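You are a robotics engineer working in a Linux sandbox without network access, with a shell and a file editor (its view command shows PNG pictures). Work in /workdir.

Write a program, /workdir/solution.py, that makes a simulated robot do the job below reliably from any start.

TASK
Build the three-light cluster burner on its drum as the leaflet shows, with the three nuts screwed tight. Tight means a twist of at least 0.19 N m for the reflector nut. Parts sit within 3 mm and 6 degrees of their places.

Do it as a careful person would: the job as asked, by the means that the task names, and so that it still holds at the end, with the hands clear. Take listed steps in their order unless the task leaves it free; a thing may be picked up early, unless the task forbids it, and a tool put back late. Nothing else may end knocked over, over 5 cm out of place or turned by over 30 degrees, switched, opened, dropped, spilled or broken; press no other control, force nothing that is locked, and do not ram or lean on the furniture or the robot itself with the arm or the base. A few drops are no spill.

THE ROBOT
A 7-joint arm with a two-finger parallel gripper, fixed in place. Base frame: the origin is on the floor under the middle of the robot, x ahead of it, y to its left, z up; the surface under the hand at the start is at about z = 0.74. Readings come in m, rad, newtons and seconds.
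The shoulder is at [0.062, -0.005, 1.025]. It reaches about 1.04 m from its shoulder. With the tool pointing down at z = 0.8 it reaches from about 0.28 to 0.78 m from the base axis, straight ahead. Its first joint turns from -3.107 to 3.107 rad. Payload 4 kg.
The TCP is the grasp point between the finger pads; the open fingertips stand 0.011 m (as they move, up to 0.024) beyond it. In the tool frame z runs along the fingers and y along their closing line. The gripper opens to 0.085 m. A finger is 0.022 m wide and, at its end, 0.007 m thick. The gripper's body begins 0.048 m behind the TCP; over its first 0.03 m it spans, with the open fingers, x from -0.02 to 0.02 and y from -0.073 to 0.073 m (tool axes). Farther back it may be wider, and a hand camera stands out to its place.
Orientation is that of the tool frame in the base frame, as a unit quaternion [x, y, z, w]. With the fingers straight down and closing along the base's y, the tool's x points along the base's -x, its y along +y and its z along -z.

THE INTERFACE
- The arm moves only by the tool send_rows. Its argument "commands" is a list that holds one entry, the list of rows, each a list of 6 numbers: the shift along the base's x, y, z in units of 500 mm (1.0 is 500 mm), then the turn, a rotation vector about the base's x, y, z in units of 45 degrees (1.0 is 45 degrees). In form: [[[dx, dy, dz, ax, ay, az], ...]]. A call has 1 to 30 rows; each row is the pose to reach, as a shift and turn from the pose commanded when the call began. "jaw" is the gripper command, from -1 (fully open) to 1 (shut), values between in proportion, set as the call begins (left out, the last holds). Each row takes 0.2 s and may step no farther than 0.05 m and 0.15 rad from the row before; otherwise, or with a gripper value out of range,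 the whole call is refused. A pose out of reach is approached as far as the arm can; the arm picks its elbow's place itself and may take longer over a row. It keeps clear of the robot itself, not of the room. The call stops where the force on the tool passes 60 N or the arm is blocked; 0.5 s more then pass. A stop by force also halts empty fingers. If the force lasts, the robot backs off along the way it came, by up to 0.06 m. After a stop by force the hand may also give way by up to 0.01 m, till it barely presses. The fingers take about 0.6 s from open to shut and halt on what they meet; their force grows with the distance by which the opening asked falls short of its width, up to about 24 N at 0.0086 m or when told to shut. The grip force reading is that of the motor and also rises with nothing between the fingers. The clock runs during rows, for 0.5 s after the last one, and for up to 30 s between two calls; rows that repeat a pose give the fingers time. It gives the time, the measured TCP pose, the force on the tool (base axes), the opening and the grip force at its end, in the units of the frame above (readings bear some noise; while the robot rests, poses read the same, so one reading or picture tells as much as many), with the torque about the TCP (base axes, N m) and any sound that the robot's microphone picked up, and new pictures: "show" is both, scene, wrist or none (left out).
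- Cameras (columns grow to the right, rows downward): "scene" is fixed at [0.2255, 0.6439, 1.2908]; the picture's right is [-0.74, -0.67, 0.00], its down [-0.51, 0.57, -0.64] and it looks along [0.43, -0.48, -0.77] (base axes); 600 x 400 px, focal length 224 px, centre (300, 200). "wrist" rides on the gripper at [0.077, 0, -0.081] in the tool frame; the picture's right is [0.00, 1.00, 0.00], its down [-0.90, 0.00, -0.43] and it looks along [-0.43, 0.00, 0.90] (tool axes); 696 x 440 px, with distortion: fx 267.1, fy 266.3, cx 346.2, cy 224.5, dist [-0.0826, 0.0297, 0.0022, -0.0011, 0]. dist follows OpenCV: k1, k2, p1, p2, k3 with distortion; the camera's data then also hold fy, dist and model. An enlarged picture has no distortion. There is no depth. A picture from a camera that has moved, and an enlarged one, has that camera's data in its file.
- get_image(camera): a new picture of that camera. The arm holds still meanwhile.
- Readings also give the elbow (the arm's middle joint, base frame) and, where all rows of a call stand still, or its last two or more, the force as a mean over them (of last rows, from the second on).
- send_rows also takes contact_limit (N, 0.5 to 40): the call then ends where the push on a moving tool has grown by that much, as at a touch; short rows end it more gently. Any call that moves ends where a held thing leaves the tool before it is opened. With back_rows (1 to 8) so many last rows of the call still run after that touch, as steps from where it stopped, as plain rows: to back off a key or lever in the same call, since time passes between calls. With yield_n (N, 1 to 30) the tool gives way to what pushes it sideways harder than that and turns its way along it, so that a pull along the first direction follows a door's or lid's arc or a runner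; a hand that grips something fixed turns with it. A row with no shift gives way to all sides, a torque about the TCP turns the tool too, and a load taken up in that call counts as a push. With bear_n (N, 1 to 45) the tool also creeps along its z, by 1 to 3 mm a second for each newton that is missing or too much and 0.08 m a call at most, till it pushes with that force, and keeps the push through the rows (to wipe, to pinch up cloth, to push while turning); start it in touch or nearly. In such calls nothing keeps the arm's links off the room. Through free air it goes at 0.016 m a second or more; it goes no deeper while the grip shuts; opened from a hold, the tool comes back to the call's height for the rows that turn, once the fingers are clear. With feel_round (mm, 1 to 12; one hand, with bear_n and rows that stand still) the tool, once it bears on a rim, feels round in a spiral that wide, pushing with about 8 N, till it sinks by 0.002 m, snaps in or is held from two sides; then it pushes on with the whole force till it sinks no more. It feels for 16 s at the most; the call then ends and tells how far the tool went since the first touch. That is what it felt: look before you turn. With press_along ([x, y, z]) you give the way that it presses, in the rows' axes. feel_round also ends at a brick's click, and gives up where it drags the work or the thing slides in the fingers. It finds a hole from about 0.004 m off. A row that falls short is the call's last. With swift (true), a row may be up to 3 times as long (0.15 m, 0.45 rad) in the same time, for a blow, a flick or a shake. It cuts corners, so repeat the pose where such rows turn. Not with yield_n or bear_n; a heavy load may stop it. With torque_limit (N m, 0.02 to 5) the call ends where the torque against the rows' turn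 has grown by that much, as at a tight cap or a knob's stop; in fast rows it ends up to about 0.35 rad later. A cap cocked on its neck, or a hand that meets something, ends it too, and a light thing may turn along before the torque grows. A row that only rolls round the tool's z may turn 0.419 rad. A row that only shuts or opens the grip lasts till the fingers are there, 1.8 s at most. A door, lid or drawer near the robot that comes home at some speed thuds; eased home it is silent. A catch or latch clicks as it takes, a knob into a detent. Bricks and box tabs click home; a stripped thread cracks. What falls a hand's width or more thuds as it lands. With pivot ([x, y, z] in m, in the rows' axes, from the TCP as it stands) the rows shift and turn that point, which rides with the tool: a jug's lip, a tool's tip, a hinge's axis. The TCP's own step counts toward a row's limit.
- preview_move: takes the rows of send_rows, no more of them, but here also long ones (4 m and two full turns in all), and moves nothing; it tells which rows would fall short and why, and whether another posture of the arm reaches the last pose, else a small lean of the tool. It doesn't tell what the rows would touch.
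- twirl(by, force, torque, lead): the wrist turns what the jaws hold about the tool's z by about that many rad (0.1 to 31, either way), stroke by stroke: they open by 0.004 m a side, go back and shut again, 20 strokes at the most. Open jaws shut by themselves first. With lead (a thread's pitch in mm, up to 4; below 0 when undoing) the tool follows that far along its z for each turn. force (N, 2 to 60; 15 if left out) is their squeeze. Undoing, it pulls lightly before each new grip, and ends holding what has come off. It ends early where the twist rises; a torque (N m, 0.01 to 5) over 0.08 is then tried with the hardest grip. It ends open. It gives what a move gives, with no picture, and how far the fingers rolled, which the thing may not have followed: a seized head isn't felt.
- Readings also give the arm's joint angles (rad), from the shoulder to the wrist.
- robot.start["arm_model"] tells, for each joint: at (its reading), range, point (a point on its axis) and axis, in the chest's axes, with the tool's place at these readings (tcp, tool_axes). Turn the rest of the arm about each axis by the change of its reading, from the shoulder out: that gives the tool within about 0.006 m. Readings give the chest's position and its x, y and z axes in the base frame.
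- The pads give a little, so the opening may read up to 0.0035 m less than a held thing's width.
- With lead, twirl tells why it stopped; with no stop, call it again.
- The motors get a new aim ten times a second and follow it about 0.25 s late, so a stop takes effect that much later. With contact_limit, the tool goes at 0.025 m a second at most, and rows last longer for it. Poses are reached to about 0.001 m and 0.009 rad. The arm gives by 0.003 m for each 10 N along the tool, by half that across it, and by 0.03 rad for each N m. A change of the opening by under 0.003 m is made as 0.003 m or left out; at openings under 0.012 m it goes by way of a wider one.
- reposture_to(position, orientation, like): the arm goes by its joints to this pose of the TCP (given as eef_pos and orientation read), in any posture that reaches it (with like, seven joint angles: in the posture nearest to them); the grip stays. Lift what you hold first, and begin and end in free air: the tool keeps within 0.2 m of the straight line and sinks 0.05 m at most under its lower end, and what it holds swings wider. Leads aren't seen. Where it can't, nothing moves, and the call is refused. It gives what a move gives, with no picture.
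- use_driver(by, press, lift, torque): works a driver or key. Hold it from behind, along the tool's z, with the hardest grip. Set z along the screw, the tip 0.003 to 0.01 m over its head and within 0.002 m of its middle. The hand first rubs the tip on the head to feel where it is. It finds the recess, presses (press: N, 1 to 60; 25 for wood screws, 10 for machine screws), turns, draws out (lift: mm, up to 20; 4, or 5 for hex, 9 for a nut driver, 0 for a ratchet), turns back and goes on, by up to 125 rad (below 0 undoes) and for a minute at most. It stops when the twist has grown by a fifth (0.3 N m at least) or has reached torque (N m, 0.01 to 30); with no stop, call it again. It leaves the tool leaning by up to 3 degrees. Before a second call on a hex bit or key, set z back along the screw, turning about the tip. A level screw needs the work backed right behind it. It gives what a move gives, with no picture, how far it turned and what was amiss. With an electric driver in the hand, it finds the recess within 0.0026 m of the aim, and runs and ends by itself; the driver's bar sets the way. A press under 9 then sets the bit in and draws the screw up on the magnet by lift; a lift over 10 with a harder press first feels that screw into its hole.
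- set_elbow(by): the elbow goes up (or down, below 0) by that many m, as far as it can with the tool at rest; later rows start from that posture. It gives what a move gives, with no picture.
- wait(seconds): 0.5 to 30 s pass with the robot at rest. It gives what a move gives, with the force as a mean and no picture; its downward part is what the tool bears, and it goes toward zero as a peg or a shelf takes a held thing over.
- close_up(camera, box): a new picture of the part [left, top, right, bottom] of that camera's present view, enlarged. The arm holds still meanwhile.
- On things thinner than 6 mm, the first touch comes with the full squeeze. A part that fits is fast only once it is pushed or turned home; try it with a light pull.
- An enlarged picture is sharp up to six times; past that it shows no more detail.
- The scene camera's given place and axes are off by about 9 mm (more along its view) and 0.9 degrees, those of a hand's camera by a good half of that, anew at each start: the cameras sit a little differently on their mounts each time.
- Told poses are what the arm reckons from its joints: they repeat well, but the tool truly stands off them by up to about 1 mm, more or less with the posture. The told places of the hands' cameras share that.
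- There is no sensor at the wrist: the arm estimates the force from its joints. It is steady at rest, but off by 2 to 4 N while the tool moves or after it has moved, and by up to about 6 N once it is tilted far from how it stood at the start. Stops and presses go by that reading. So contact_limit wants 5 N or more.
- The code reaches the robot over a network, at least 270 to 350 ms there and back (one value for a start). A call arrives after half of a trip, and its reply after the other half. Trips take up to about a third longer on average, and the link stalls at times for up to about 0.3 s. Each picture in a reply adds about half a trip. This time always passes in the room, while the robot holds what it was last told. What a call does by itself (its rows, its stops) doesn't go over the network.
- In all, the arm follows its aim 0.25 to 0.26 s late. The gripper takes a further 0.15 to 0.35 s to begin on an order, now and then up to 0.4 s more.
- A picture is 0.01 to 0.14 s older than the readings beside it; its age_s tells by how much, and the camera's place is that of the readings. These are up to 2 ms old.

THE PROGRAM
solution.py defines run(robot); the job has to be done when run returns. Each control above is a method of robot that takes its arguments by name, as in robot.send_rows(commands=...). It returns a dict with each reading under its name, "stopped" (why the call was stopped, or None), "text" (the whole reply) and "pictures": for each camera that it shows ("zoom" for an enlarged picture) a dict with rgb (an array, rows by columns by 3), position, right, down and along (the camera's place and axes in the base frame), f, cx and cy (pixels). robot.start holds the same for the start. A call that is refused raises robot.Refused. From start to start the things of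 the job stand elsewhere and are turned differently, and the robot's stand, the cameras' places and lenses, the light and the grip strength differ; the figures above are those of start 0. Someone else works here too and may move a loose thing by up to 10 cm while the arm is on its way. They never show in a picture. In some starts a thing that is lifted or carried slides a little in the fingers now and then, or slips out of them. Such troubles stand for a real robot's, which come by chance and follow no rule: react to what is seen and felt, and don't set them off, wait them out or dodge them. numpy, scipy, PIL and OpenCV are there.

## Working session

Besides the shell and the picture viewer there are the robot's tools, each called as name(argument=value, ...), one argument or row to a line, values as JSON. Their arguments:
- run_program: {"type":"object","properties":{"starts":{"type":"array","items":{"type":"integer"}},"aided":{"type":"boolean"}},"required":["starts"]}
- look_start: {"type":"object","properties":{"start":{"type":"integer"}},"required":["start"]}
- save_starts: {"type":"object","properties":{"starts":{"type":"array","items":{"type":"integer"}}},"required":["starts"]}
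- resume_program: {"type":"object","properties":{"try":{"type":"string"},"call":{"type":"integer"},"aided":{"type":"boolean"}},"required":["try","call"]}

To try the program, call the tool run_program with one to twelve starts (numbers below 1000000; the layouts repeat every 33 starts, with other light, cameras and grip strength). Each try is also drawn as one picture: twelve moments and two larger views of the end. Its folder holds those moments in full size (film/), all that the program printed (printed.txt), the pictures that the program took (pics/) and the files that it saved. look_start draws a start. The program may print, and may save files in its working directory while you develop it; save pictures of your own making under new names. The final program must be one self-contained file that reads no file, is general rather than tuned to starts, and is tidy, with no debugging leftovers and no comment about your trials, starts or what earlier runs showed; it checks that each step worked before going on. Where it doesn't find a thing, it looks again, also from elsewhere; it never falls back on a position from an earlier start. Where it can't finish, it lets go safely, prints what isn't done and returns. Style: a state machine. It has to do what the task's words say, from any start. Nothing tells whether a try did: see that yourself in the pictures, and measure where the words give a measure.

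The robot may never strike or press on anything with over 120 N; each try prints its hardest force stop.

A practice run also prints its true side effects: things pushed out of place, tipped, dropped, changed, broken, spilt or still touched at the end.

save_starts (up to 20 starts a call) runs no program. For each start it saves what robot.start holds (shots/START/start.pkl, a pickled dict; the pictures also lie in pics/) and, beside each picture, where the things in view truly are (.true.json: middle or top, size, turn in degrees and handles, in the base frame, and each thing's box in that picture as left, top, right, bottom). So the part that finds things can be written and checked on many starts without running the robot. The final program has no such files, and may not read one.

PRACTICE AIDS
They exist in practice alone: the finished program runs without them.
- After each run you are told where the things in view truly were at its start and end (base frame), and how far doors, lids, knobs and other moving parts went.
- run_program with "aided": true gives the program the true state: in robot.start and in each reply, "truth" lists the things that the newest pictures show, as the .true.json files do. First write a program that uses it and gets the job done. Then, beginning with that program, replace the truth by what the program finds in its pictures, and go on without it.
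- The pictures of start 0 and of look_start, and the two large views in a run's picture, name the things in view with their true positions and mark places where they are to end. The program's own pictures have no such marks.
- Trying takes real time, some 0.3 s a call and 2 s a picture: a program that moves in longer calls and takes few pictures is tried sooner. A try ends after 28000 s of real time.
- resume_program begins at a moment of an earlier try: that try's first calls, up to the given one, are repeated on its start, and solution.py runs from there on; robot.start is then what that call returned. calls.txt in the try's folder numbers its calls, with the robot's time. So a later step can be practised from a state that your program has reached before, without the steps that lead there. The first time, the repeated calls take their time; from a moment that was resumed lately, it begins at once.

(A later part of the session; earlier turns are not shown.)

run_program(
  starts=[2003,2010,2001],
  aided=true,
)

```text
start 2003: the program ran to its end; ended at 1421 s after 269 calls; force stops 0; side effects: none; picture: runs/056_start2003/film.png
truly, at the start (base frame, m): cluster drum middle [0.47, 0.319, 0.78], turned 93.0 degrees; spacer sleeve middle [0.404, 0.752, 0.75], turned -9.0 degrees; clay nozzle middle [0.398, 0.114, 0.766], turned 41.0 degrees; round mantle middle [0.449, 0.105, 0.77], turned -90.0 degrees; spacer sleeve middle [0.415, 0.477, 0.76], turned -134.0 degrees; clay nozzle middle [0.507, 0.154, 0.766], turned 84.0 degrees; round mantle middle [0.575, 0.094, 0.77], turned 167.0 degrees; spacer sleeve middle [0.377, 0.678, 0.76], turned -85.0 degrees; clay nozzle middle [0.423, 0.022, 0.766], turned 71.0 degrees; round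 mantle middle [0.544, -0.04, 0.77], turned 148.0 degrees; enamel reflector middle [0.539, 0.569, 0.762], turned 1.0 degrees; pilot tube middle [0.533, 0.678, 0.797], turned -92.0 degrees; reflector nut middle [0.444, -0.034, 0.756], turned 34.0 degrees; reflector nut middle [0.381, 0.023, 0.756], turned -102.0 degrees; reflector nut middle [0.471, 0.025, 0.756], turned 62.0 degrees; cluster burner parts board middle [0.523, 0.082, 0.745], turned -92.0 degrees
truly, at the end (base frame, m): cluster drum middle [0.47, 0.319, 0.78], turned 92.0 degrees; clay nozzle middle [0.398, 0.114, 0.766], turned 41.0 degrees; round mantle middle [0.449, 0.105, 0.77], turned -90.0 degrees; clay nozzle middle [0.507, 0.154, 0.766], turned 84.0 degrees; round mantle middle [0.575, 0.094, 0.77], turned 167.0 degrees; clay nozzle middle [0.423, 0.022, 0.766], turned 71.0 degrees; round mantle middle [0.544, -0.04, 0.77], turned 148.0 degrees; enamel reflector middle [0.473, 0.32, 0.806], turned -28.0 degrees; pilot tube middle [0.533, 0.678, 0.797], turned -92.0 degrees; reflector nut middle [0.497, 0.281, 0.804], turned 125.0 degrees; reflector nut middle [0.427, 0.318, 0.804], turned -66.0 degrees; reflector nut middle [0.494, 0.36, 0.804], turned 83.0 degrees; cluster burner parts board middle [0.523, 0.082, 0.745], turned -92.0 degrees; cluster burner parts board middle [0.49, 0.585, 0.757], turned -92.0 degrees
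spacer sleeve: a part is not where it was
nut: the fingers have lost the part
nut: a nut was put down for now
AUDIT see 125/92@0.804 -> see 125/92@0.804
AUDIT see 83/92@0.804 -> see 83/92@0.804
AUDIT see -67/92@0.804 -> see -66/92@0.804

start 2010: the program ran to its end; ended at 1308 s after 248 calls; force stops 0; side effects: none; picture: runs/056_start2010/film.png
truly, at the start (base frame, m): cluster drum middle [0.59, 0.324, 0.78], turned -124.0 degrees; spacer sleeve middle [0.505, 0.708, 0.76], turned 48.0 degrees; clay nozzle middle [0.523, -0.004, 0.766], turned -165.0 degrees; round mantle middle [0.409, 0.099, 0.77], turned 95.0 degrees; spacer sleeve middle [0.43, 0.618, 0.76], turned 19.0 degrees; clay nozzle middle [0.531, 0.03, 0.766], turned 173.0 degrees; round mantle middle [0.483, 0.116, 0.77], turned 52.0 degrees; spacer sleeve middle [0.463, 0.542, 0.76], turned 150.0 degrees; clay nozzle middle [0.407, 0.146, 0.766], turned 24.0 degrees; round mantle middle [0.664, -0.052, 0.77], turned 70.0 degrees; enamel reflector middle [0.583, 0.556, 0.762], turned -88.0 degrees; pilot tube middle [0.579, 0.691, 0.797], turned -88.0 degrees; reflector nut middle [0.403, -0.061, 0.753], turned 3.0 degrees; reflector nut middle [0.611, 0.109, 0.756], turned 140.0 degrees; reflector nut middle [0.557, 0.076, 0.756], turned 21.0 degrees; cluster burner parts board middle [0.545, 0.07, 0.745], turned -90.0 degrees
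truly, at the end (base frame, m): cluster drum middle [0.59, 0.325, 0.78], turned -125.0 degrees; clay nozzle middle [0.523, -0.004, 0.766], turned -165.0 degrees; round mantle middle [0.409, 0.099, 0.77], turned 95.0 degrees; clay nozzle middle [0.531, 0.03, 0.766], turned 173.0 degrees; round mantle middle [0.483, 0.116, 0.77], turned 52.0 degrees; clay nozzle middle [0.407, 0.146, 0.766], turned 24.0 degrees; round mantle middle [0.664, -0.052, 0.77], turned 70.0 degrees; enamel reflector middle [0.587, 0.327, 0.806], turned -125.0 degrees; pilot tube middle [0.579, 0.691, 0.797], turned -88.0 degrees; reflector nut middle [0.545, 0.307, 0.804], turned -168.0 degrees; reflector nut middle [0.591, 0.372, 0.804], turned 167.0 degrees; reflector nut middle [0.625, 0.3, 0.804], turned 15.0 degrees; cluster burner leaflet middle [0.832, 0.246, 0.873], turned -86.0 degrees; cluster burner parts board middle [0.545, 0.07, 0.745], turned -90.0 degrees; cluster burner parts board middle [0.542, 0.595, 0.757], turned -88.0 degrees
spacer sleeve: the fingers did not close on the part
AUDIT see 16/-125@0.804 -> see 15/-125@0.804
AUDIT see 168/-125@0.804 -> see 167/-125@0.804
AUDIT see -168/-125@0.804 -> see -168/-125@0.804

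start 2001: the program ran to its end; ended at 1149 s after 225 calls; force stops 0; side effects: none; picture: runs/056_start2001/film.png
truly, at the start (base frame, m): cluster drum middle [0.509, 0.447, 0.78], turned 92.0 degrees; spacer sleeve middle [0.363, 0.824, 0.76], turned 15.0 degrees; clay nozzle middle [0.416, 0.274, 0.766], turned -10.0 degrees; round mantle middle [0.523, 0.24, 0.77], turned 25.0 degrees; spacer sleeve middle [0.371, 0.587, 0.76], turned 15.0 degrees; clay nozzle middle [0.467, 0.273, 0.766], turned 139.0 degrees; round mantle middle [0.461, 0.21, 0.77], turned -158.0 degrees; spacer sleeve middle [0.324, 0.622, 0.76], turned 158.0 degrees; clay nozzle middle [0.416, 0.217, 0.766], turned 39.0 degrees; round mantle middle [0.517, 0.053, 0.77], turned 103.0 degrees; enamel reflector middle [0.467, 0.624, 0.762], turned 89.0 degrees; pilot tube middle [0.485, 0.785, 0.797], turned -90.0 degrees; reflector nut middle [0.44, 0.104, 0.756], turned -85.0 degrees; reflector nut middle [0.399, 0.168, 0.756], turned -143.0 degrees; reflector nut middle [0.333, 0.047, 0.756], turned -62.0 degrees; cluster burner parts board middle [0.444, 0.17, 0.745], turned -88.0 degrees
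truly, at the end (base frame, m): cluster drum middle [0.508, 0.447, 0.78], turned 92.0 degrees; clay nozzle middle [0.416, 0.274, 0.766], turned -10.0 degrees; round mantle middle [0.523, 0.24, 0.77], turned 25.0 degrees; clay nozzle middle [0.467, 0.273, 0.766], turned 139.0 degrees; round mantle middle [0.461, 0.21, 0.77], turned -158.0 degrees; clay nozzle middle [0.416, 0.217, 0.766], turned 39.0 degrees; round mantle middle [0.517, 0.053, 0.77], turned 103.0 degrees; enamel reflector middle [0.512, 0.448, 0.806], turned 92.0 degrees; pilot tube middle [0.485, 0.785, 0.797], turned -90.0 degrees; reflector nut middle [0.465, 0.445, 0.804], turned -72.0 degrees; reflector nut middle [0.536, 0.408, 0.804], turned -102.0 degrees; reflector nut middle [0.533, 0.488, 0.804], turned -34.0 degrees; cluster burner leaflet middle [0.767, 0.388, 0.873], turned -77.0 degrees; cluster burner parts board middle [0.445, 0.69, 0.757], turned -90.0 degrees; cluster burner parts board middle [0.444, 0.17, 0.745], turned -88.0 degrees
AUDIT see -101/92@0.804 -> see -102/92@0.804
AUDIT see -33/92@0.804 -> see -34/92@0.804
AUDIT see -72/92@0.804 -> see -72/92@0.804
```

```bash
cd /workdir && cp tmp/solution_final.py solution.py && for d in runs/056_*; do echo "== $d"; cat $d/log.txt; done
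```

```text
== runs/056_start2001
nut 5 tight True [31,0.2 - r15.7/6 z+5 o38 154/92@0.808] [31,0.2 - r15.5/6 z+1 o38 -16/92@0.805] [31,0.2 the twist at t r6.5/5 z+0 o38 -33/92@0.804] [6,0.35 the twist at t r0.0/2 z+0 o38 -33/92@0.804] see -33/92@0.804
nut 4 tight True [31,0.2 - r16.2/6 z+4 o38 60/92@0.808] [31,0.2 - r15.7/6 z+1 o38 -119/92@0.805] [31,0.2 the twist at t r5.6/4 z+1 o38 -101/92@0.804] [6,0.35 the twist at t r1.5/4 z+0 o38 -101/92@0.804] see -101/92@0.804
nut 6 tight True [31,0.2 - r15.7/6 z+4 o38 117/92@0.808] [31,0.2 - r15.7/6 z-0 o38 -63/92@0.805] [31,0.2 the twist at t r6.3/5 z-1 o38 -70/92@0.804] [6,0.35 the twist at t r0.0/2 z-0 o38 -72/92@0.804] see -72/92@0.804
AUDIT 4 see -101/92@0.804 [1.5,0.2 the twist at t r0.0/2 z-1 o38 -101/92@0.804] [3,0.35 - r3.0/3 z-1 o39 -102/92@0.804] see -102/92@0.804
AUDIT 5 see -33/92@0.804 [1.5,0.2 the twist at t r0.0/2 z+0 o38 -33/92@0.804] [3,0.35 - r3.0/3 z-0 o39 -34/92@0.804] see -34/92@0.804
AUDIT 6 see -72/92@0.804 [1.5,0.2 the twist at t r0.0/2 z+1 o39 -72/92@0.804] [3,0.35 the twist at t r0.2/2 z+1 o39 -72/92@0.804] see -72/92@0.804
== runs/056_start2003
nut 5 tight True [31,0.2 - r15.9/6 z+10 o38 -103/93@0.808] [31,0.2 - r15.7/6 z+6 o38 76/93@0.805] [31,0.2 the twist at t r5.6/4 z-0 o38 83/92@0.804] [6,0.35 - r6.0/3 z+1 o39 83/92@0.804] see 83/92@0.804
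nut 4 tight True [31,0.2 - r16.9/6 z+8 o40 -126/92@0.808] [31,0.2 - r15.7/6 z+6 o38 53/92@0.805] [31,0.2 the twist at t r4.7/4 z-1 o38 125/92@0.804] [6,0.35 - r6.0/4 z+1 o38 125/92@0.804] see 125/92@0.804
nut 6 tight True see -61/92@0.811 [31,0.2 - r16.2/6 z+10 o38 86/92@0.808] [31,0.2 the grip shut  r12.6/5 z+12 o10 86/92@0.806] [31,0.2 - r15.1/8 z+6 o38 -66/92@0.804] [6,0.35 - r6.0/3 z+1 o38 -66/92@0.804] [1.5,0.2 the twist at t r1.2/4 z+2 o40 -66/92@0.804] see -66/92@0.804
AUDIT 4 see 125/92@0.804 [1.5,0.2 - r1.5/4 z+1 o39 125/92@0.804] [3,0.35 - r3.0/3 z+2 o39 125/92@0.804] see 125/92@0.804
AUDIT 5 see 83/92@0.804 [1.5,0.2 the twist at t r1.0/4 z-1 o38 83/92@0.804] [3,0.35 - r3.0/3 z+1 o39 83/92@0.804] see 83/92@0.804
AUDIT 6 see -67/92@0.804 [1.5,0.2 the twist at t r0.0/2 z+0 o38 -66/92@0.804] [3,0.35 - r3.0/2 z+1 o39 -66/92@0.804] see -66/92@0.804
== runs/056_start2010
nut 5 tight True [31,0.2 - r15.7/6 z+6 o38 -8/-125@0.808] [31,0.2 - r15.7/6 z+3 o38 171/-125@0.805] [31,0.2 the twist at t r5.6/4 z+1 o38 170/-125@0.804] [6,0.35 - r6.0/6 z+1 o39 168/-125@0.804] see 168/-125@0.804
nut 4 tight True [31,0.2 - r15.4/6 z+6 o38 -135/-125@0.808] [31,0.2 - r15.7/6 z+3 o38 45/-125@0.805] [31,0.2 the twist at t r6.5/5 z+0 o38 16/-125@0.804] [6,0.35 - r6.0/6 z+1 o39 16/-125@0.804] see 16/-125@0.804
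nut 6 tight True see -159/-125@0.811 [31,0.2 - r12.7/5 z+5 o38 -171/-125@0.809] [31,0.2 - r15.7/6 z+2 o38 8/-125@0.806] [31,0.2 the twist at t r8.9/5 z+1 o38 -167/-125@0.804] [6,0.35 - r6.0/4 z+2 o39 -168/-125@0.804] see -168/-125@0.804
AUDIT 4 see 16/-125@0.804 [1.5,0.2 - r1.5/2 z+0 o38 15/-125@0.804] [3,0.35 - r3.0/3 z+0 o38 15/-125@0.804] see 15/-125@0.804
AUDIT 5 see 168/-125@0.804 [1.5,0.2 the twist at t r0.0/2 z-1 o38 168/-125@0.804] [3,0.35 - r3.0/3 z-0 o39 167/-125@0.804] see 167/-125@0.804
AUDIT 6 see -168/-125@0.804 [1.5,0.2 the twist at t r0.0/2 z-0 o38 -168/-125@0.804] [3,0.35 - r3.0/2 z+0 o39 -168/-125@0.804] see -168/-125@0.804
```

```bash
cd /workdir && cp dev/core.py solution.py && cp solution.py tmp/solution_final.py && python -c "import solution" && md5sum solution.py && grep -n "truth\|pickle\|open(\|AUDIT" solution.py; diff tmp/solution_run042_043.py solution.py; ls runs | grep -c "start66[0-9][0-9]$"
```

```text
04755a528ebaed440e81785f38b6559d  solution.py
733c733
<         """Turns what is between the fingers. Tells whether the twist rose to the torque, and the turn per stroke."""
---
>         """Turns what is between the fingers. Tells if the twist rose to the torque, the turn, and that per stroke."""
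735c735,736
<         return "twist" in (reply["stopped"] or ""), reply.get("fingers rolled", 0.0) / max(reply.get("strokes", 0), 1)
---
>         rolled = reply.get("fingers rolled", 0.0)
>         return "twist" in (reply["stopped"] or ""), rolled, rolled / max(reply.get("strokes", 0), 1)
1721c1722
<         lowest, highest = (self.planner.turning(seat, height).p[2] for height in (0.0, THREAD))
---
>         lowest, to_go = self.planner.turning(seat, 0.0).p[2], min(self.too_high, THREAD) + 0.001
1723c1724
<             seat.tight, pace = arm.twirl(by=by, force=15, torque=TIGHT, lead=PITCH)
---
>             seat.tight, rolled, pace = arm.twirl(by=by, force=15, torque=TIGHT, lead=PITCH)
1725c1726,1730
<             drift = arm.pose.p[2] - np.clip(arm.pose.p[2], lowest, lowest if down else highest)
---
>             if arm.opening < NUTS.width:                # the fingers have climbed off the nut
>                 seat.tight = down = False
>                 arm.grip(NUTS.width + 0.010)
>             to_go = 0.0 if down else max(to_go - rolled / (2 * np.pi) * PITCH * MM, 0.0)
>             drift = arm.pose.p[2] - np.clip(arm.pose.p[2], lowest, lowest + to_go)
0
```

run_program(
  starts=[6602,6603,6609,6610,6613,6615,6622,6623,6625,6626,6629,6632],
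)

```text
start 6602: the program ran to its end; ended at 1320 s after 335 calls; force stops 0; side effects: none; picture: runs/057_start6602/film.png
truly, at the start (base frame, m): cluster drum middle [0.611, 0.378, 0.78], turned 92.0 degrees; spacer sleeve middle [0.537, 0.709, 0.76], turned -16.0 degrees; clay nozzle middle [0.633, 0.22, 0.766], turned -89.0 degrees; round mantle middle [0.583, 0.095, 0.77], turned -70.0 degrees; spacer sleeve middle [0.46, 0.572, 0.76], turned -112.0 degrees; clay nozzle middle [0.63, 0.185, 0.766], turned -105.0 degrees; round mantle middle [0.675, 0.12, 0.77], turned -90.0 degrees; spacer sleeve middle [0.497, 0.573, 0.76], turned -102.0 degrees; clay nozzle middle [0.528, 0.03, 0.766], turned 72.0 degrees; round mantle middle [0.599, 0.038, 0.77], turned -29.0 degrees; enamel reflector middle [0.606, 0.601, 0.762], turned -94.0 degrees; pilot tube middle [0.616, 0.735, 0.797], turned -94.0 degrees; reflector nut middle [0.711, 0.216, 0.756], turned -163.0 degrees; reflector nut middle [0.458, 0.169, 0.756], turned 78.0 degrees; reflector nut middle [0.508, 0.078, 0.756], turned -93.0 degrees; cluster burner parts board middle [0.595, 0.12, 0.745], turned -90.0 degrees
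truly, at the end (base frame, m): cluster drum middle [0.611, 0.378, 0.78], turned 92.0 degrees; clay nozzle middle [0.569, 0.377, 0.828], turned -76.0 degrees; round mantle middle [0.639, 0.339, 0.855], turned 28.0 degrees; round mantle middle [0.637, 0.419, 0.855], turned -65.0 degrees; clay nozzle middle [0.637, 0.419, 0.828], turned 110.0 degrees; round mantle middle [0.569, 0.377, 0.855], turned 6.0 degrees; enamel reflector middle [0.615, 0.378, 0.806], turned -148.0 degrees; pilot tube middle [0.615, 0.378, 0.809], turned -118.0 degrees; reflector nut middle [0.639, 0.339, 0.804], turned 149.0 degrees; reflector nut middle [0.637, 0.418, 0.804], turned 79.0 degrees; reflector nut middle [0.569, 0.377, 0.804], turned -82.0 degrees; cluster burner parts board middle [0.569, 0.644, 0.757], turned -94.0 degrees; cluster burner leaflet middle [0.889, 0.437, 0.873], turned -78.0 degrees; cluster burner parts board middle [0.595, 0.12, 0.745], turned -90.0 degrees
The burner is built.

start 6603: the program ran to its end; ended at 1371 s after 332 calls; force stops 0; side effects: none; picture: runs/057_start6603/film.png
truly, at the start (base frame, m): cluster drum middle [0.483, 0.354, 0.78], turned -88.0 degrees; spacer sleeve middle [0.601, 0.716, 0.76], turned -163.0 degrees; clay nozzle middle [0.45, 0.209, 0.766], turned -29.0 degrees; round mantle middle [0.539, 0.202, 0.77], turned -168.0 degrees; spacer sleeve middle [0.359, 0.674, 0.76], turned -46.0 degrees; clay nozzle middle [0.394, 0.156, 0.766], turned 177.0 degrees; round mantle middle [0.559, 0.135, 0.77], turned -95.0 degrees; spacer sleeve middle [0.37, 0.534, 0.76], turned 49.0 degrees; clay nozzle middle [0.464, 0.141, 0.766], turned -34.0 degrees; round mantle middle [0.592, 0.078, 0.77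], turned 54.0 degrees; enamel reflector middle [0.5, 0.575, 0.762], turned -140.0 degrees; pilot tube middle [0.535, 0.735, 0.797], turned -90.0 degrees; reflector nut middle [0.358, 0.094, 0.756], turned -31.0 degrees; reflector nut middle [0.467, 0.08, 0.756], turned -101.0 degrees; reflector nut middle [0.42, 0.027, 0.756], turned -128.0 degrees
truly, at the end (base frame, m): cluster drum middle [0.484, 0.354, 0.78], turned -88.0 degrees; round mantle middle [0.526, 0.356, 0.855], turned -143.0 degrees; round mantle middle [0.457, 0.394, 0.855], turned -10.0 degrees; round mantle middle [0.459, 0.314, 0.855], turned 79.0 degrees; enamel reflector middle [0.481, 0.354, 0.806], turned 152.0 degrees; pilot tube middle [0.481, 0.355, 0.809], turned -113.0 degrees; reflector nut middle [0.456, 0.393, 0.804], turned 22.0 degrees; reflector nut middle [0.459, 0.314, 0.804], turned -83.0 degrees; reflector nut middle [0.526, 0.355, 0.804], turned -102.0 degrees; cluster burner parts board middle [0.495, 0.12, 0.745], turned -90.0 degrees; cluster burner parts board middle [0.495, 0.64, 0.757], turned -90.0 degrees
The burner is built.

start 6609: the program ran to its end; ended at 1389 s after 328 calls; force stops 0; side effects: none; picture: runs/057_start6609/film.png
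truly, at the start (base frame, m): cluster drum middle [0.427, 0.469, 0.78], turned 3.0 degrees; spacer sleeve middle [0.378, 0.813, 0.76], turned -86.0 degrees; clay nozzle middle [0.418, 0.113, 0.766], turned 171.0 degrees; round mantle middle [0.404, 0.174, 0.77], turned -107.0 degrees; spacer sleeve middle [0.309, 0.641, 0.76], turned 154.0 degrees; clay nozzle middle [0.382, 0.231, 0.766], turned 143.0 degrees; round mantle middle [0.35, 0.114, 0.77], turned 92.0 degrees; spacer sleeve middle [0.401, 0.745, 0.76], turned 67.0 degrees; clay nozzle middle [0.459, 0.299, 0.766], turned -39.0 degrees; round mantle middle [0.495, 0.123, 0.77], turned 92.0 degrees; enamel reflector middle [0.536, 0.635, 0.762], turned -88.0 degrees; pilot tube middle [0.485, 0.835, 0.797], turned -90.0 degrees; reflector nut middle [0.39, 0.312, 0.756], turned 0.0 degrees; reflector nut middle [0.326, 0.245, 0.756], turned -118.0 degrees; reflector nut middle [0.338, 0.314, 0.756], turned 148.0 degrees; cluster burner parts board middle [0.421, 0.218, 0.745], turned -88.0 degrees
truly, at the end (base frame, m): cluster drum middle [0.427, 0.469, 0.78], turned 3.0 degrees; round mantle middle [0.426, 0.513, 0.855], turned -75.0 degrees; round mantle middle [0.389, 0.442, 0.855], turned 124.0 degrees; round mantle middle [0.469, 0.446, 0.855], turned 88.0 degrees; enamel reflector middle [0.427, 0.466, 0.806], turned -118.0 degrees; pilot tube middle [0.427, 0.466, 0.809], turned -105.0 degrees; reflector nut middle [0.425, 0.512, 0.804], turned 1.0 degrees; reflector nut middle [0.388, 0.441, 0.804], turned -122.0 degrees; reflector nut middle [0.468, 0.445, 0.804], turned 114.0 degrees; cluster burner parts board middle [0.421, 0.218, 0.745], turned -88.0 degrees; cluster burner parts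 board middle [0.445, 0.74, 0.757], turned -90.0 degrees
The burner is built.

start 6610: the program ran to its end; ended at 1288 s after 335 calls; force stops 0; side effects: none; picture: runs/057_start6610/film.png
truly, at the start (base frame, m): cluster drum middle [0.508, 0.352, 0.78], turned -91.0 degrees; spacer sleeve middle [0.488, 0.69, 0.76], turned -26.0 degrees; clay nozzle middle [0.533, 0.113, 0.766], turned -179.0 degrees; round mantle middle [0.44, 0.086, 0.77], turned -62.0 degrees; spacer sleeve middle [0.366, 0.6, 0.76], turned 16.0 degrees; clay nozzle middle [0.554, 0.172, 0.766], turned -21.0 degrees; round mantle middle [0.394, 0.186, 0.77], turned 14.0 degrees; spacer sleeve middle [0.38, 0.747, 0.76], turned -126.0 degrees; clay nozzle middle [0.364, 0.083, 0.766], turned 131.0 degrees; round mantle middle [0.525, 0.015, 0.77], turned -31.0 degrees; enamel reflector middle [0.512, 0.575, 0.762], turned -100.0 degrees; pilot tube middle [0.536, 0.708, 0.797], turned -100.0 degrees; reflector nut middle [0.447, 0.205, 0.756], turned 173.0 degrees; reflector nut middle [0.381, 0.017, 0.756], turned 149.0 degrees; reflector nut middle [0.44, 0.023, 0.756], turned 95.0 degrees; cluster burner parts board middle [0.495, 0.12, 0.745], turned -90.0 degrees
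truly, at the end (base frame, m): cluster drum middle [0.508, 0.352, 0.78], turned -91.0 degrees; clay nozzle middle [0.551, 0.351, 0.828], turned -157.0 degrees; round mantle middle [0.551, 0.352, 0.855], turned -40.0 degrees; clay nozzle middle [0.481, 0.314, 0.828], turned 1.0 degrees; round mantle middle [0.481, 0.314, 0.855], turned 25.0 degrees; clay nozzle middle [0.483, 0.393, 0.828], turned -173.0 degrees; round mantle middle [0.483, 0.393, 0.855], turned 31.0 degrees; enamel reflector middle [0.505, 0.353, 0.806], turned -91.0 degrees; pilot tube middle [0.505, 0.353, 0.809], turned -115.0 degrees; reflector nut middle [0.551, 0.351, 0.804], turned 172.0 degrees; reflector nut middle [0.483, 0.393, 0.804], turned -154.0 degrees; reflector nut middle [0.481, 0.313, 0.804], turned 166.0 degrees; cluster burner parts board middle [0.495, 0.12, 0.745], turned -90.0 degrees; cluster burner parts board middle [0.48, 0.622, 0.757], turned -100.0 degrees
The burner is built.

start 6613: the program ran to its end; ended at 1288 s after 337 calls; force stops 0; side effects: none; picture: runs/057_start6613/film.png
truly, at the start (base frame, m): cluster drum middle [0.527, 0.381, 0.78], turned -80.0 degrees; spacer sleeve middle [0.504, 0.788, 0.75], turned -75.0 degrees; clay nozzle middle [0.384, 0.211, 0.766], turned 79.0 degrees; round mantle middle [0.535, 0.219, 0.77], turned -77.0 degrees; spacer sleeve middle [0.373, 0.649, 0.76], turned 159.0 degrees; clay nozzle middle [0.36, 0.104, 0.766], turned 92.0 degrees; round mantle middle [0.409, 0.002, 0.77], turned 97.0 degrees; spacer sleeve middle [0.364, 0.725, 0.76], turned 109.0 degrees; clay nozzle middle [0.603, 0.223, 0.766], turned -155.0 degrees; round mantle middle [0.583, 0.08, 0.77], turned 50.0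 degrees; enamel reflector middle [0.535, 0.6, 0.762], turned -90.0 degrees; pilot tube middle [0.535, 0.735, 0.797], turned -90.0 degrees; reflector nut middle [0.47, 0.118, 0.756], turned -144.0 degrees; reflector nut middle [0.423, 0.05, 0.756], turned -44.0 degrees; reflector nut middle [0.516, 0.157, 0.756], turned -133.0 degrees
truly, at the end (base frame, m): cluster drum middle [0.527, 0.381, 0.78], turned -80.0 degrees; round mantle middle [0.57, 0.389, 0.855], turned -67.0 degrees; round mantle middle [0.494, 0.417, 0.855], turned 179.0 degrees; round mantle middle [0.508, 0.338, 0.855], turned 85.0 degrees; enamel reflector middle [0.524, 0.381, 0.806], turned -81.0 degrees; pilot tube middle [0.523, 0.381, 0.809], turned -103.0 degrees; reflector nut middle [0.569, 0.389, 0.804], turned -131.0 degrees; reflector nut middle [0.508, 0.338, 0.804], turned -55.0 degrees; reflector nut middle [0.494, 0.416, 0.804], turned -73.0 degrees; cluster burner parts board middle [0.495, 0.64, 0.757], turned -90.0 degrees; cluster burner parts board middle [0.497, 0.126, 0.745], turned -87.0 degrees
The burner is built.

start 6615: the program ran to its end; ended at 1288 s after 328 calls; force stops 0; side effects: none; picture: runs/057_start6615/film.png
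truly, at the start (base frame, m): cluster drum middle [0.503, 0.409, 0.78], turned -82.0 degrees; spacer sleeve middle [0.42, 0.788, 0.76], turned 56.0 degrees; clay nozzle middle [0.44, 0.21, 0.766], turned 168.0 degrees; round mantle middle [0.538, 0.278, 0.77], turned 83.0 degrees; spacer sleeve middle [0.39, 0.661, 0.76], turned -128.0 degrees; clay nozzle middle [0.373, 0.144, 0.766], turned 105.0 degrees; round mantle middle [0.423, 0.274, 0.77], turned 16.0 degrees; spacer sleeve middle [0.377, 0.617, 0.76], turned -110.0 degrees; clay nozzle middle [0.584, 0.208, 0.766], turned -54.0 degrees; round mantle middle [0.581, 0.038, 0.77], turned -34.0 degrees; enamel reflector middle [0.541, 0.629, 0.762], turned -126.0 degrees; pilot tube middle [0.526, 0.793, 0.797], turned -88.0 degrees; reflector nut middle [0.491, 0.131, 0.756], turned -72.0 degrees; reflector nut middle [0.424, 0.135, 0.756], turned 90.0 degrees; reflector nut middle [0.498, 0.213, 0.756], turned -126.0 degrees; cluster burner parts board middle [0.495, 0.17, 0.745], turned -90.0 degrees
truly, at the end (base frame, m): cluster drum middle [0.502, 0.409, 0.78], turned -82.0 degrees; round mantle middle [0.545, 0.416, 0.855], turned 90.0 degrees; round mantle middle [0.471, 0.445, 0.855], turned 60.0 degrees; round mantle middle [0.483, 0.367, 0.855], turned -2.0 degrees; enamel reflector middle [0.5, 0.409, 0.806], turned -82.0 degrees; pilot tube middle [0.5, 0.409, 0.809], turned -104.0 degrees; reflector nut middle [0.482, 0.366, 0.804], turned -60.0 degrees; reflector nut middle [0.545, 0.415, 0.804], turned 105.0 degrees; reflector nut middle [0.471, 0.445, 0.804], turned -96.0 degrees; cluster burner parts board middle [0.495, 0.17, 0.745], turned -90.0 degrees; cluster burner parts board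 middle [0.49, 0.696, 0.757], turned -88.0 degrees
The burner is built.

start 6622: the program ran to its end; ended at 1456 s after 360 calls; force stops 0; side effects: none; picture: runs/057_start6622/film.png
truly, at the start (base frame, m): cluster drum middle [0.458, 0.347, 0.78], turned -88.0 degrees; spacer sleeve middle [0.603, 0.628, 0.75], turned -87.0 degrees; clay nozzle middle [0.383, 0.077, 0.766], turned 37.0 degrees; round mantle middle [0.509, 0.166, 0.77], turned 39.0 degrees; spacer sleeve middle [0.321, 0.666, 0.76], turned 156.0 degrees; clay nozzle middle [0.307, -0.007, 0.766], turned 104.0 degrees; round mantle middle [0.502, 0.117, 0.77], turned 13.0 degrees; spacer sleeve middle [0.384, 0.488, 0.76], turned -90.0 degrees; clay nozzle middle [0.315, 0.055, 0.766], turned -22.0 degrees; round mantle middle [0.513, -0.05, 0.77], turned 68.0 degrees; enamel reflector middle [0.485, 0.55, 0.762], turned -90.0 degrees; pilot tube middle [0.485, 0.685, 0.797], turned -90.0 degrees; reflector nut middle [0.437, 0.089, 0.756], turned -55.0 degrees; reflector nut middle [0.374, 0.133, 0.756], turned -50.0 degrees; reflector nut middle [0.436, 0.014, 0.756], turned 147.0 degrees; cluster burner parts board middle [0.445, 0.59, 0.757], turned -90.0 degrees
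truly, at the end (base frame, m): cluster drum middle [0.458, 0.347, 0.78], turned -88.0 degrees; round mantle middle [0.433, 0.307, 0.855], turned 53.0 degrees; round mantle middle [0.43, 0.386, 0.855], turned 40.0 degrees; round mantle middle [0.5, 0.349, 0.855], turned 119.0 degrees; enamel reflector middle [0.455, 0.347, 0.806], turned -88.0 degrees; pilot tube middle [0.454, 0.347, 0.809], turned -111.0 degrees; reflector nut middle [0.5, 0.349, 0.804], turned -45.0 degrees; reflector nut middle [0.433, 0.306, 0.804], turned -42.0 degrees; reflector nut middle [0.43, 0.386, 0.804], turned -150.0 degrees; cluster burner parts board middle [0.445, 0.59, 0.757], turned -90.0 degrees; cluster burner parts board middle [0.438, 0.048, 0.745], turned -79.0 degrees
spacer sleeve: the fingers have lost the part
spacer sleeve: the fingers did not close on the part
The burner is built.

start 6623: the program ran to its end; ended at 1345 s after 335 calls; force stops 0; side effects: none; picture: runs/057_start6623/film.png
truly, at the start (base frame, m): cluster drum middle [0.47, 0.319, 0.78], turned 93.0 degrees; spacer sleeve middle [0.404, 0.752, 0.75], turned -9.0 degrees; clay nozzle middle [0.398, 0.114, 0.766], turned 41.0 degrees; round mantle middle [0.449, 0.105, 0.77], turned -90.0 degrees; spacer sleeve middle [0.415, 0.477, 0.76], turned -134.0 degrees; clay nozzle middle [0.507, 0.154, 0.766], turned 84.0 degrees; round mantle middle [0.575, 0.094, 0.77], turned 167.0 degrees; spacer sleeve middle [0.377, 0.678, 0.76], turned -85.0 degrees; clay nozzle middle [0.423, 0.022, 0.766], turned 71.0 degrees; round mantle middle [0.544, -0.04, 0.77], turned 148.0 degrees; enamel reflector middle [0.539, 0.569, 0.762], turned 1.0 degrees; pilot tube middle [0.533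, 0.678, 0.797], turned -92.0 degrees; reflector nut middle [0.444, -0.034, 0.756], turned 34.0 degrees; reflector nut middle [0.381, 0.023, 0.756], turned -102.0 degrees; reflector nut middle [0.471, 0.025, 0.756], turned 62.0 degrees; cluster burner parts board middle [0.523, 0.082, 0.745], turned -92.0 degrees
truly, at the end (base frame, m): cluster drum middle [0.47, 0.32, 0.78], turned 92.0 degrees; clay nozzle middle [0.427, 0.318, 0.828], turned 68.0 degrees; round mantle middle [0.498, 0.281, 0.855], turned -28.0 degrees; round mantle middle [0.494, 0.361, 0.855], turned -178.0 degrees; clay nozzle middle [0.494, 0.361, 0.828], turned 110.0 degrees; round mantle middle [0.426, 0.318, 0.855], turned -162.0 degrees; enamel reflector middle [0.474, 0.32, 0.806], turned -28.0 degrees; pilot tube middle [0.473, 0.32, 0.809], turned -116.0 degrees; reflector nut middle [0.427, 0.318, 0.804], turned 88.0 degrees; reflector nut middle [0.498, 0.281, 0.804], turned -36.0 degrees; reflector nut middle [0.494, 0.361, 0.804], turned 95.0 degrees; cluster burner parts board middle [0.49, 0.585, 0.757], turned -92.0 degrees; cluster burner parts board middle [0.523, 0.082, 0.745], turned -92.0 degrees
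The burner is built.

start 6625: the program ran to its end; ended at 1306 s after 338 calls; force stops 0; side effects: none; picture: runs/057_start6625/film.png
truly, at the start (base frame, m): cluster drum middle [0.589, 0.368, 0.78], turned 169.0 degrees; spacer sleeve middle [0.462, 0.707, 0.76], turned -100.0 degrees; clay nozzle middle [0.579, 0.192, 0.766], turned -97.0 degrees; round mantle middle [0.616, 0.166, 0.77], turned -84.0 degrees; spacer sleeve middle [0.415, 0.545, 0.76], turned 173.0 degrees; clay nozzle middle [0.497, 0.144, 0.766], turned -169.0 degrees; round mantle middle [0.624, 0.121, 0.77], turned -89.0 degrees; spacer sleeve middle [0.465, 0.605, 0.76], turned -170.0 degrees; clay nozzle middle [0.439, 0.152, 0.766], turned 100.0 degrees; round mantle middle [0.579, 0.088, 0.77], turned -162.0 degrees; enamel reflector middle [0.58, 0.604, 0.762], turned -89.0 degrees; pilot tube middle [0.577, 0.739, 0.797], turned -89.0 degrees; reflector nut middle [0.444, 0.109, 0.756], turned -53.0 degrees; reflector nut middle [0.493, -0.006, 0.756], turned 76.0 degrees; reflector nut middle [0.485, 0.065, 0.756], turned -4.0 degrees; cluster burner parts board middle [0.544, 0.12, 0.745], turned -89.0 degrees
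truly, at the end (base frame, m): cluster drum middle [0.589, 0.369, 0.78], turned 169.0 degrees; round mantle middle [0.581, 0.327, 0.855], turned -67.0 degrees; clay nozzle middle [0.633, 0.387, 0.828], turned -151.0 degrees; round mantle middle [0.556, 0.402, 0.855], turned -155.0 degrees; round mantle middle [0.634, 0.387, 0.855], turned -142.0 degrees; enamel reflector middle [0.589, 0.372, 0.806], turned -72.0 degrees; pilot tube middle [0.59, 0.372, 0.809], turned -105.0 degrees; reflector nut middle [0.581, 0.327, 0.804], turned -91.0 degrees; reflector nut middle [0.633, 0.387, 0.804], turned 97.0 degrees; reflector nut middle [0.555, 0.402, 0.804], turned -19.0 degrees; cluster burner parts board middle [0.539, 0.643, 0.757], turned -89.0 degrees; cluster burner parts board middle [0.544, 0.12, 0.745], turned -89.0 degrees; cluster burner leaflet middle [0.866, 0.288, 0.873], turned -89.0 degrees
The burner is built.

start 6626: the program ran to its end; ended at 1291 s after 335 calls; force stops 0; side effects: none; picture: runs/057_start6626/film.png
truly, at the start (base frame, m): cluster drum middle [0.598, 0.433, 0.78], turned -163.0 degrees; spacer sleeve middle [0.597, 0.74, 0.76], turned 32.0 degrees; clay nozzle middle [0.495, 0.178, 0.766], turned -23.0 degrees; round mantle middle [0.6, 0.274, 0.77], turned 110.0 degrees; spacer sleeve middle [0.438, 0.61, 0.76], turned 52.0 degrees; clay nozzle middle [0.502, 0.094, 0.766], turned -85.0 degrees; round mantle middle [0.553, 0.208, 0.77], turned 1.0 degrees; spacer sleeve middle [0.432, 0.752, 0.76], turned 127.0 degrees; clay nozzle middle [0.425, 0.205, 0.766], turned -140.0 degrees; round mantle middle [0.64, 0.063, 0.77], turned -171.0 degrees; enamel reflector middle [0.584, 0.63, 0.762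], turned -92.0 degrees; pilot tube middle [0.61, 0.786, 0.797], turned -90.0 degrees; reflector nut middle [0.632, 0.166, 0.756], turned 42.0 degrees; reflector nut middle [0.412, 0.258, 0.756], turned 36.0 degrees; reflector nut middle [0.426, 0.062, 0.756], turned 44.0 degrees
truly, at the end (base frame, m): cluster drum middle [0.598, 0.433, 0.78], turned -163.0 degrees; round mantle middle [0.629, 0.47, 0.855], turned 120.0 degrees; round mantle middle [0.61, 0.392, 0.855], turned 36.0 degrees; round mantle middle [0.553, 0.447, 0.855], turned -148.0 degrees; enamel reflector middle [0.597, 0.436, 0.806], turned -163.0 degrees; pilot tube middle [0.597, 0.436, 0.809], turned -101.0 degrees; reflector nut middle [0.628, 0.47, 0.804], turned 44.0 degrees; reflector nut middle [0.552, 0.446, 0.804], turned 0.0 degrees; reflector nut middle [0.61, 0.392, 0.804], turned 92.0 degrees; cluster burner parts board middle [0.569, 0.691, 0.757], turned -90.0 degrees; cluster burner parts board middle [0.544, 0.18, 0.745], turned -93.0 degrees; cluster burner leaflet middle [0.917, 0.474, 0.873], turned -99.0 degrees
The burner is built.

start 6629: the program ran to its end; ended at 1414 s after 385 calls; force stops 0; side effects: none; picture: runs/057_start6629/film.png
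truly, at the start (base frame, m): cluster drum middle [0.618, 0.355, 0.78], turned -93.0 degrees; spacer sleeve middle [0.565, 0.694, 0.76], turned 43.0 degrees; clay nozzle middle [0.608, 0.229, 0.766], turned 57.0 degrees; round mantle middle [0.482, 0.095, 0.77], turned -28.0 degrees; spacer sleeve middle [0.519, 0.548, 0.76], turned -155.0 degrees; clay nozzle middle [0.53, 0.185, 0.766], turned -96.0 degrees; round mantle middle [0.579, -0.007, 0.77], turned -10.0 degrees; spacer sleeve middle [0.469, 0.57, 0.76], turned 139.0 degrees; clay nozzle middle [0.646, 0.186, 0.766], turned 60.0 degrees; round mantle middle [0.728, 0.041, 0.77], turned 75.0 degrees; enamel reflector middle [0.663, 0.554, 0.762], turned 98.0 degrees; pilot tube middle [0.659, 0.726, 0.797], turned -94.0 degrees; reflector nut middle [0.463, 0.229, 0.756], turned 138.0 degrees; reflector nut middle [0.528, -0.009, 0.756], turned -105.0 degrees; reflector nut middle [0.485, 0.158, 0.756], turned 42.0 degrees
truly, at the end (base frame, m): cluster drum middle [0.618, 0.355, 0.78], turned -93.0 degrees; round mantle middle [0.59, 0.317, 0.855], turned -7.0 degrees; round mantle middle [0.661, 0.353, 0.855], turned 23.0 degrees; round mantle middle [0.594, 0.397, 0.855], turned 144.0 degrees; enamel reflector middle [0.615, 0.355, 0.806], turned 146.0 degrees; pilot tube middle [0.615, 0.355, 0.809], turned -109.0 degrees; reflector nut middle [0.594, 0.396, 0.804], turned 171.0 degrees; reflector nut middle [0.66, 0.353, 0.804], turned -83.0 degrees; reflector nut middle [0.589, 0.317, 0.804], turned 25.0 degrees; cluster burner parts board middle [0.595, 0.12, 0.745], turned -90.0 degrees; cluster burner parts board middle [0.612, 0.634, 0.757], turned -94.0 degrees
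nozzle: a part is not where it was
nozzle: a nozzle was put down for now
The burner is built.

start 6632: the program ran to its end; ended at 1415 s after 364 calls; force stops 0; side effects: none; picture: runs/057_start6632/film.png
truly, at the start (base frame, m): cluster drum middle [0.451, 0.42, 0.78], turned -2.0 degrees; spacer sleeve middle [0.588, 0.769, 0.76], turned 32.0 degrees; clay nozzle middle [0.402, 0.235, 0.766], turned 151.0 degrees; round mantle middle [0.335, 0.181, 0.77], turned 59.0 degrees; spacer sleeve middle [0.317, 0.819, 0.76], turned 157.0 degrees; clay nozzle middle [0.419, 0.272, 0.766], turned -12.0 degrees; round mantle middle [0.46, 0.21, 0.77], turned -96.0 degrees; spacer sleeve middle [0.394, 0.632, 0.76], turned 69.0 degrees; clay nozzle middle [0.339, 0.046, 0.766], turned -148.0 degrees; round mantle middle [0.56, 0.139, 0.77], turned 103.0 degrees; enamel reflector middle [0.492, 0.653, 0.762], turned -90.0 degrees; pilot tube middle [0.491, 0.788, 0.797], turned -90.0 degrees; reflector nut middle [0.306, 0.268, 0.756], turned 31.0 degrees; reflector nut middle [0.4, 0.159, 0.756], turned 42.0 degrees; reflector nut middle [0.5, 0.27, 0.756], turned -178.0 degrees; cluster burner parts board middle [0.449, 0.177, 0.745], turned -87.0 degrees
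truly, at the end (base frame, m): cluster drum middle [0.451, 0.419, 0.78], turned -3.0 degrees; round mantle middle [0.453, 0.463, 0.855], turned 74.0 degrees; clay nozzle middle [0.49, 0.391, 0.828], turned -44.0 degrees; round mantle middle [0.411, 0.396, 0.855], turned -81.0 degrees; round mantle middle [0.491, 0.391, 0.855], turned 94.0 degrees; enamel reflector middle [0.451, 0.417, 0.806], turned -123.0 degrees; pilot tube middle [0.451, 0.416, 0.809], turned -88.0 degrees; reflector nut middle [0.453, 0.462, 0.804], turned 27.0 degrees; reflector nut middle [0.49, 0.391, 0.804], turned 23.0 degrees; reflector nut middle [0.41, 0.395, 0.804], turned -172.0 degrees; cluster burner parts board middle [0.449, 0.177, 0.745], turned -87.0 degrees; cluster burner parts board middle [0.452, 0.693, 0.757], turned -90.0 degrees; cluster burner leaflet middle [0.74, 0.501, 0.873], turned -88.0 degrees
spacer sleeve: the fingers did not close on the part
pilot tube: the fingers have lost the part
The burner is built.
```

```bash
cd /workdir && md5sum solution.py runs/057_start6632/solution.py && python3 - <<'E'
import glob
from PIL import Image, ImageDraw
def mont(files,cols,W,H,out):
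    M=Image.new('RGB',(W*cols,H*-(-len(files)//cols)))
    for i,f in enumerate(files):
        x,y=(i%cols)*W,(i//cols)*H
        M.paste(Image.open(f).convert('RGB').resize((W,H)),(x,y))
        ImageDraw.Draw(M).text((x+4,y+4),f.split('/')[1][9:]+' #'+f.split('/')[-1][:3],fill=(255,255,0))
    M.save(out)
Z=lambda d: sorted(glob.glob(d+'/pics/*zoom*.png'))
mont([Z(d)[-1] for d in sorted(glob.glob('runs/057_*'))],4,480,304,'tmp/ends_057.png')
mont(Z('runs/057_start6622')[20:38],6,320,203,'tmp/set_6622.png')
mont(Z('runs/057_start6632')[20:52],8,250,158,'tmp/set_6632.png')
mont(Z('runs/057_start6629')[43:67],6,320,203,'tmp/set_6629.png')
E
```

```text
04755a528ebaed440e81785f38b6559d  solution.py
04755a528ebaed440e81785f38b6559d  runs/057_start6632/solution.py
```

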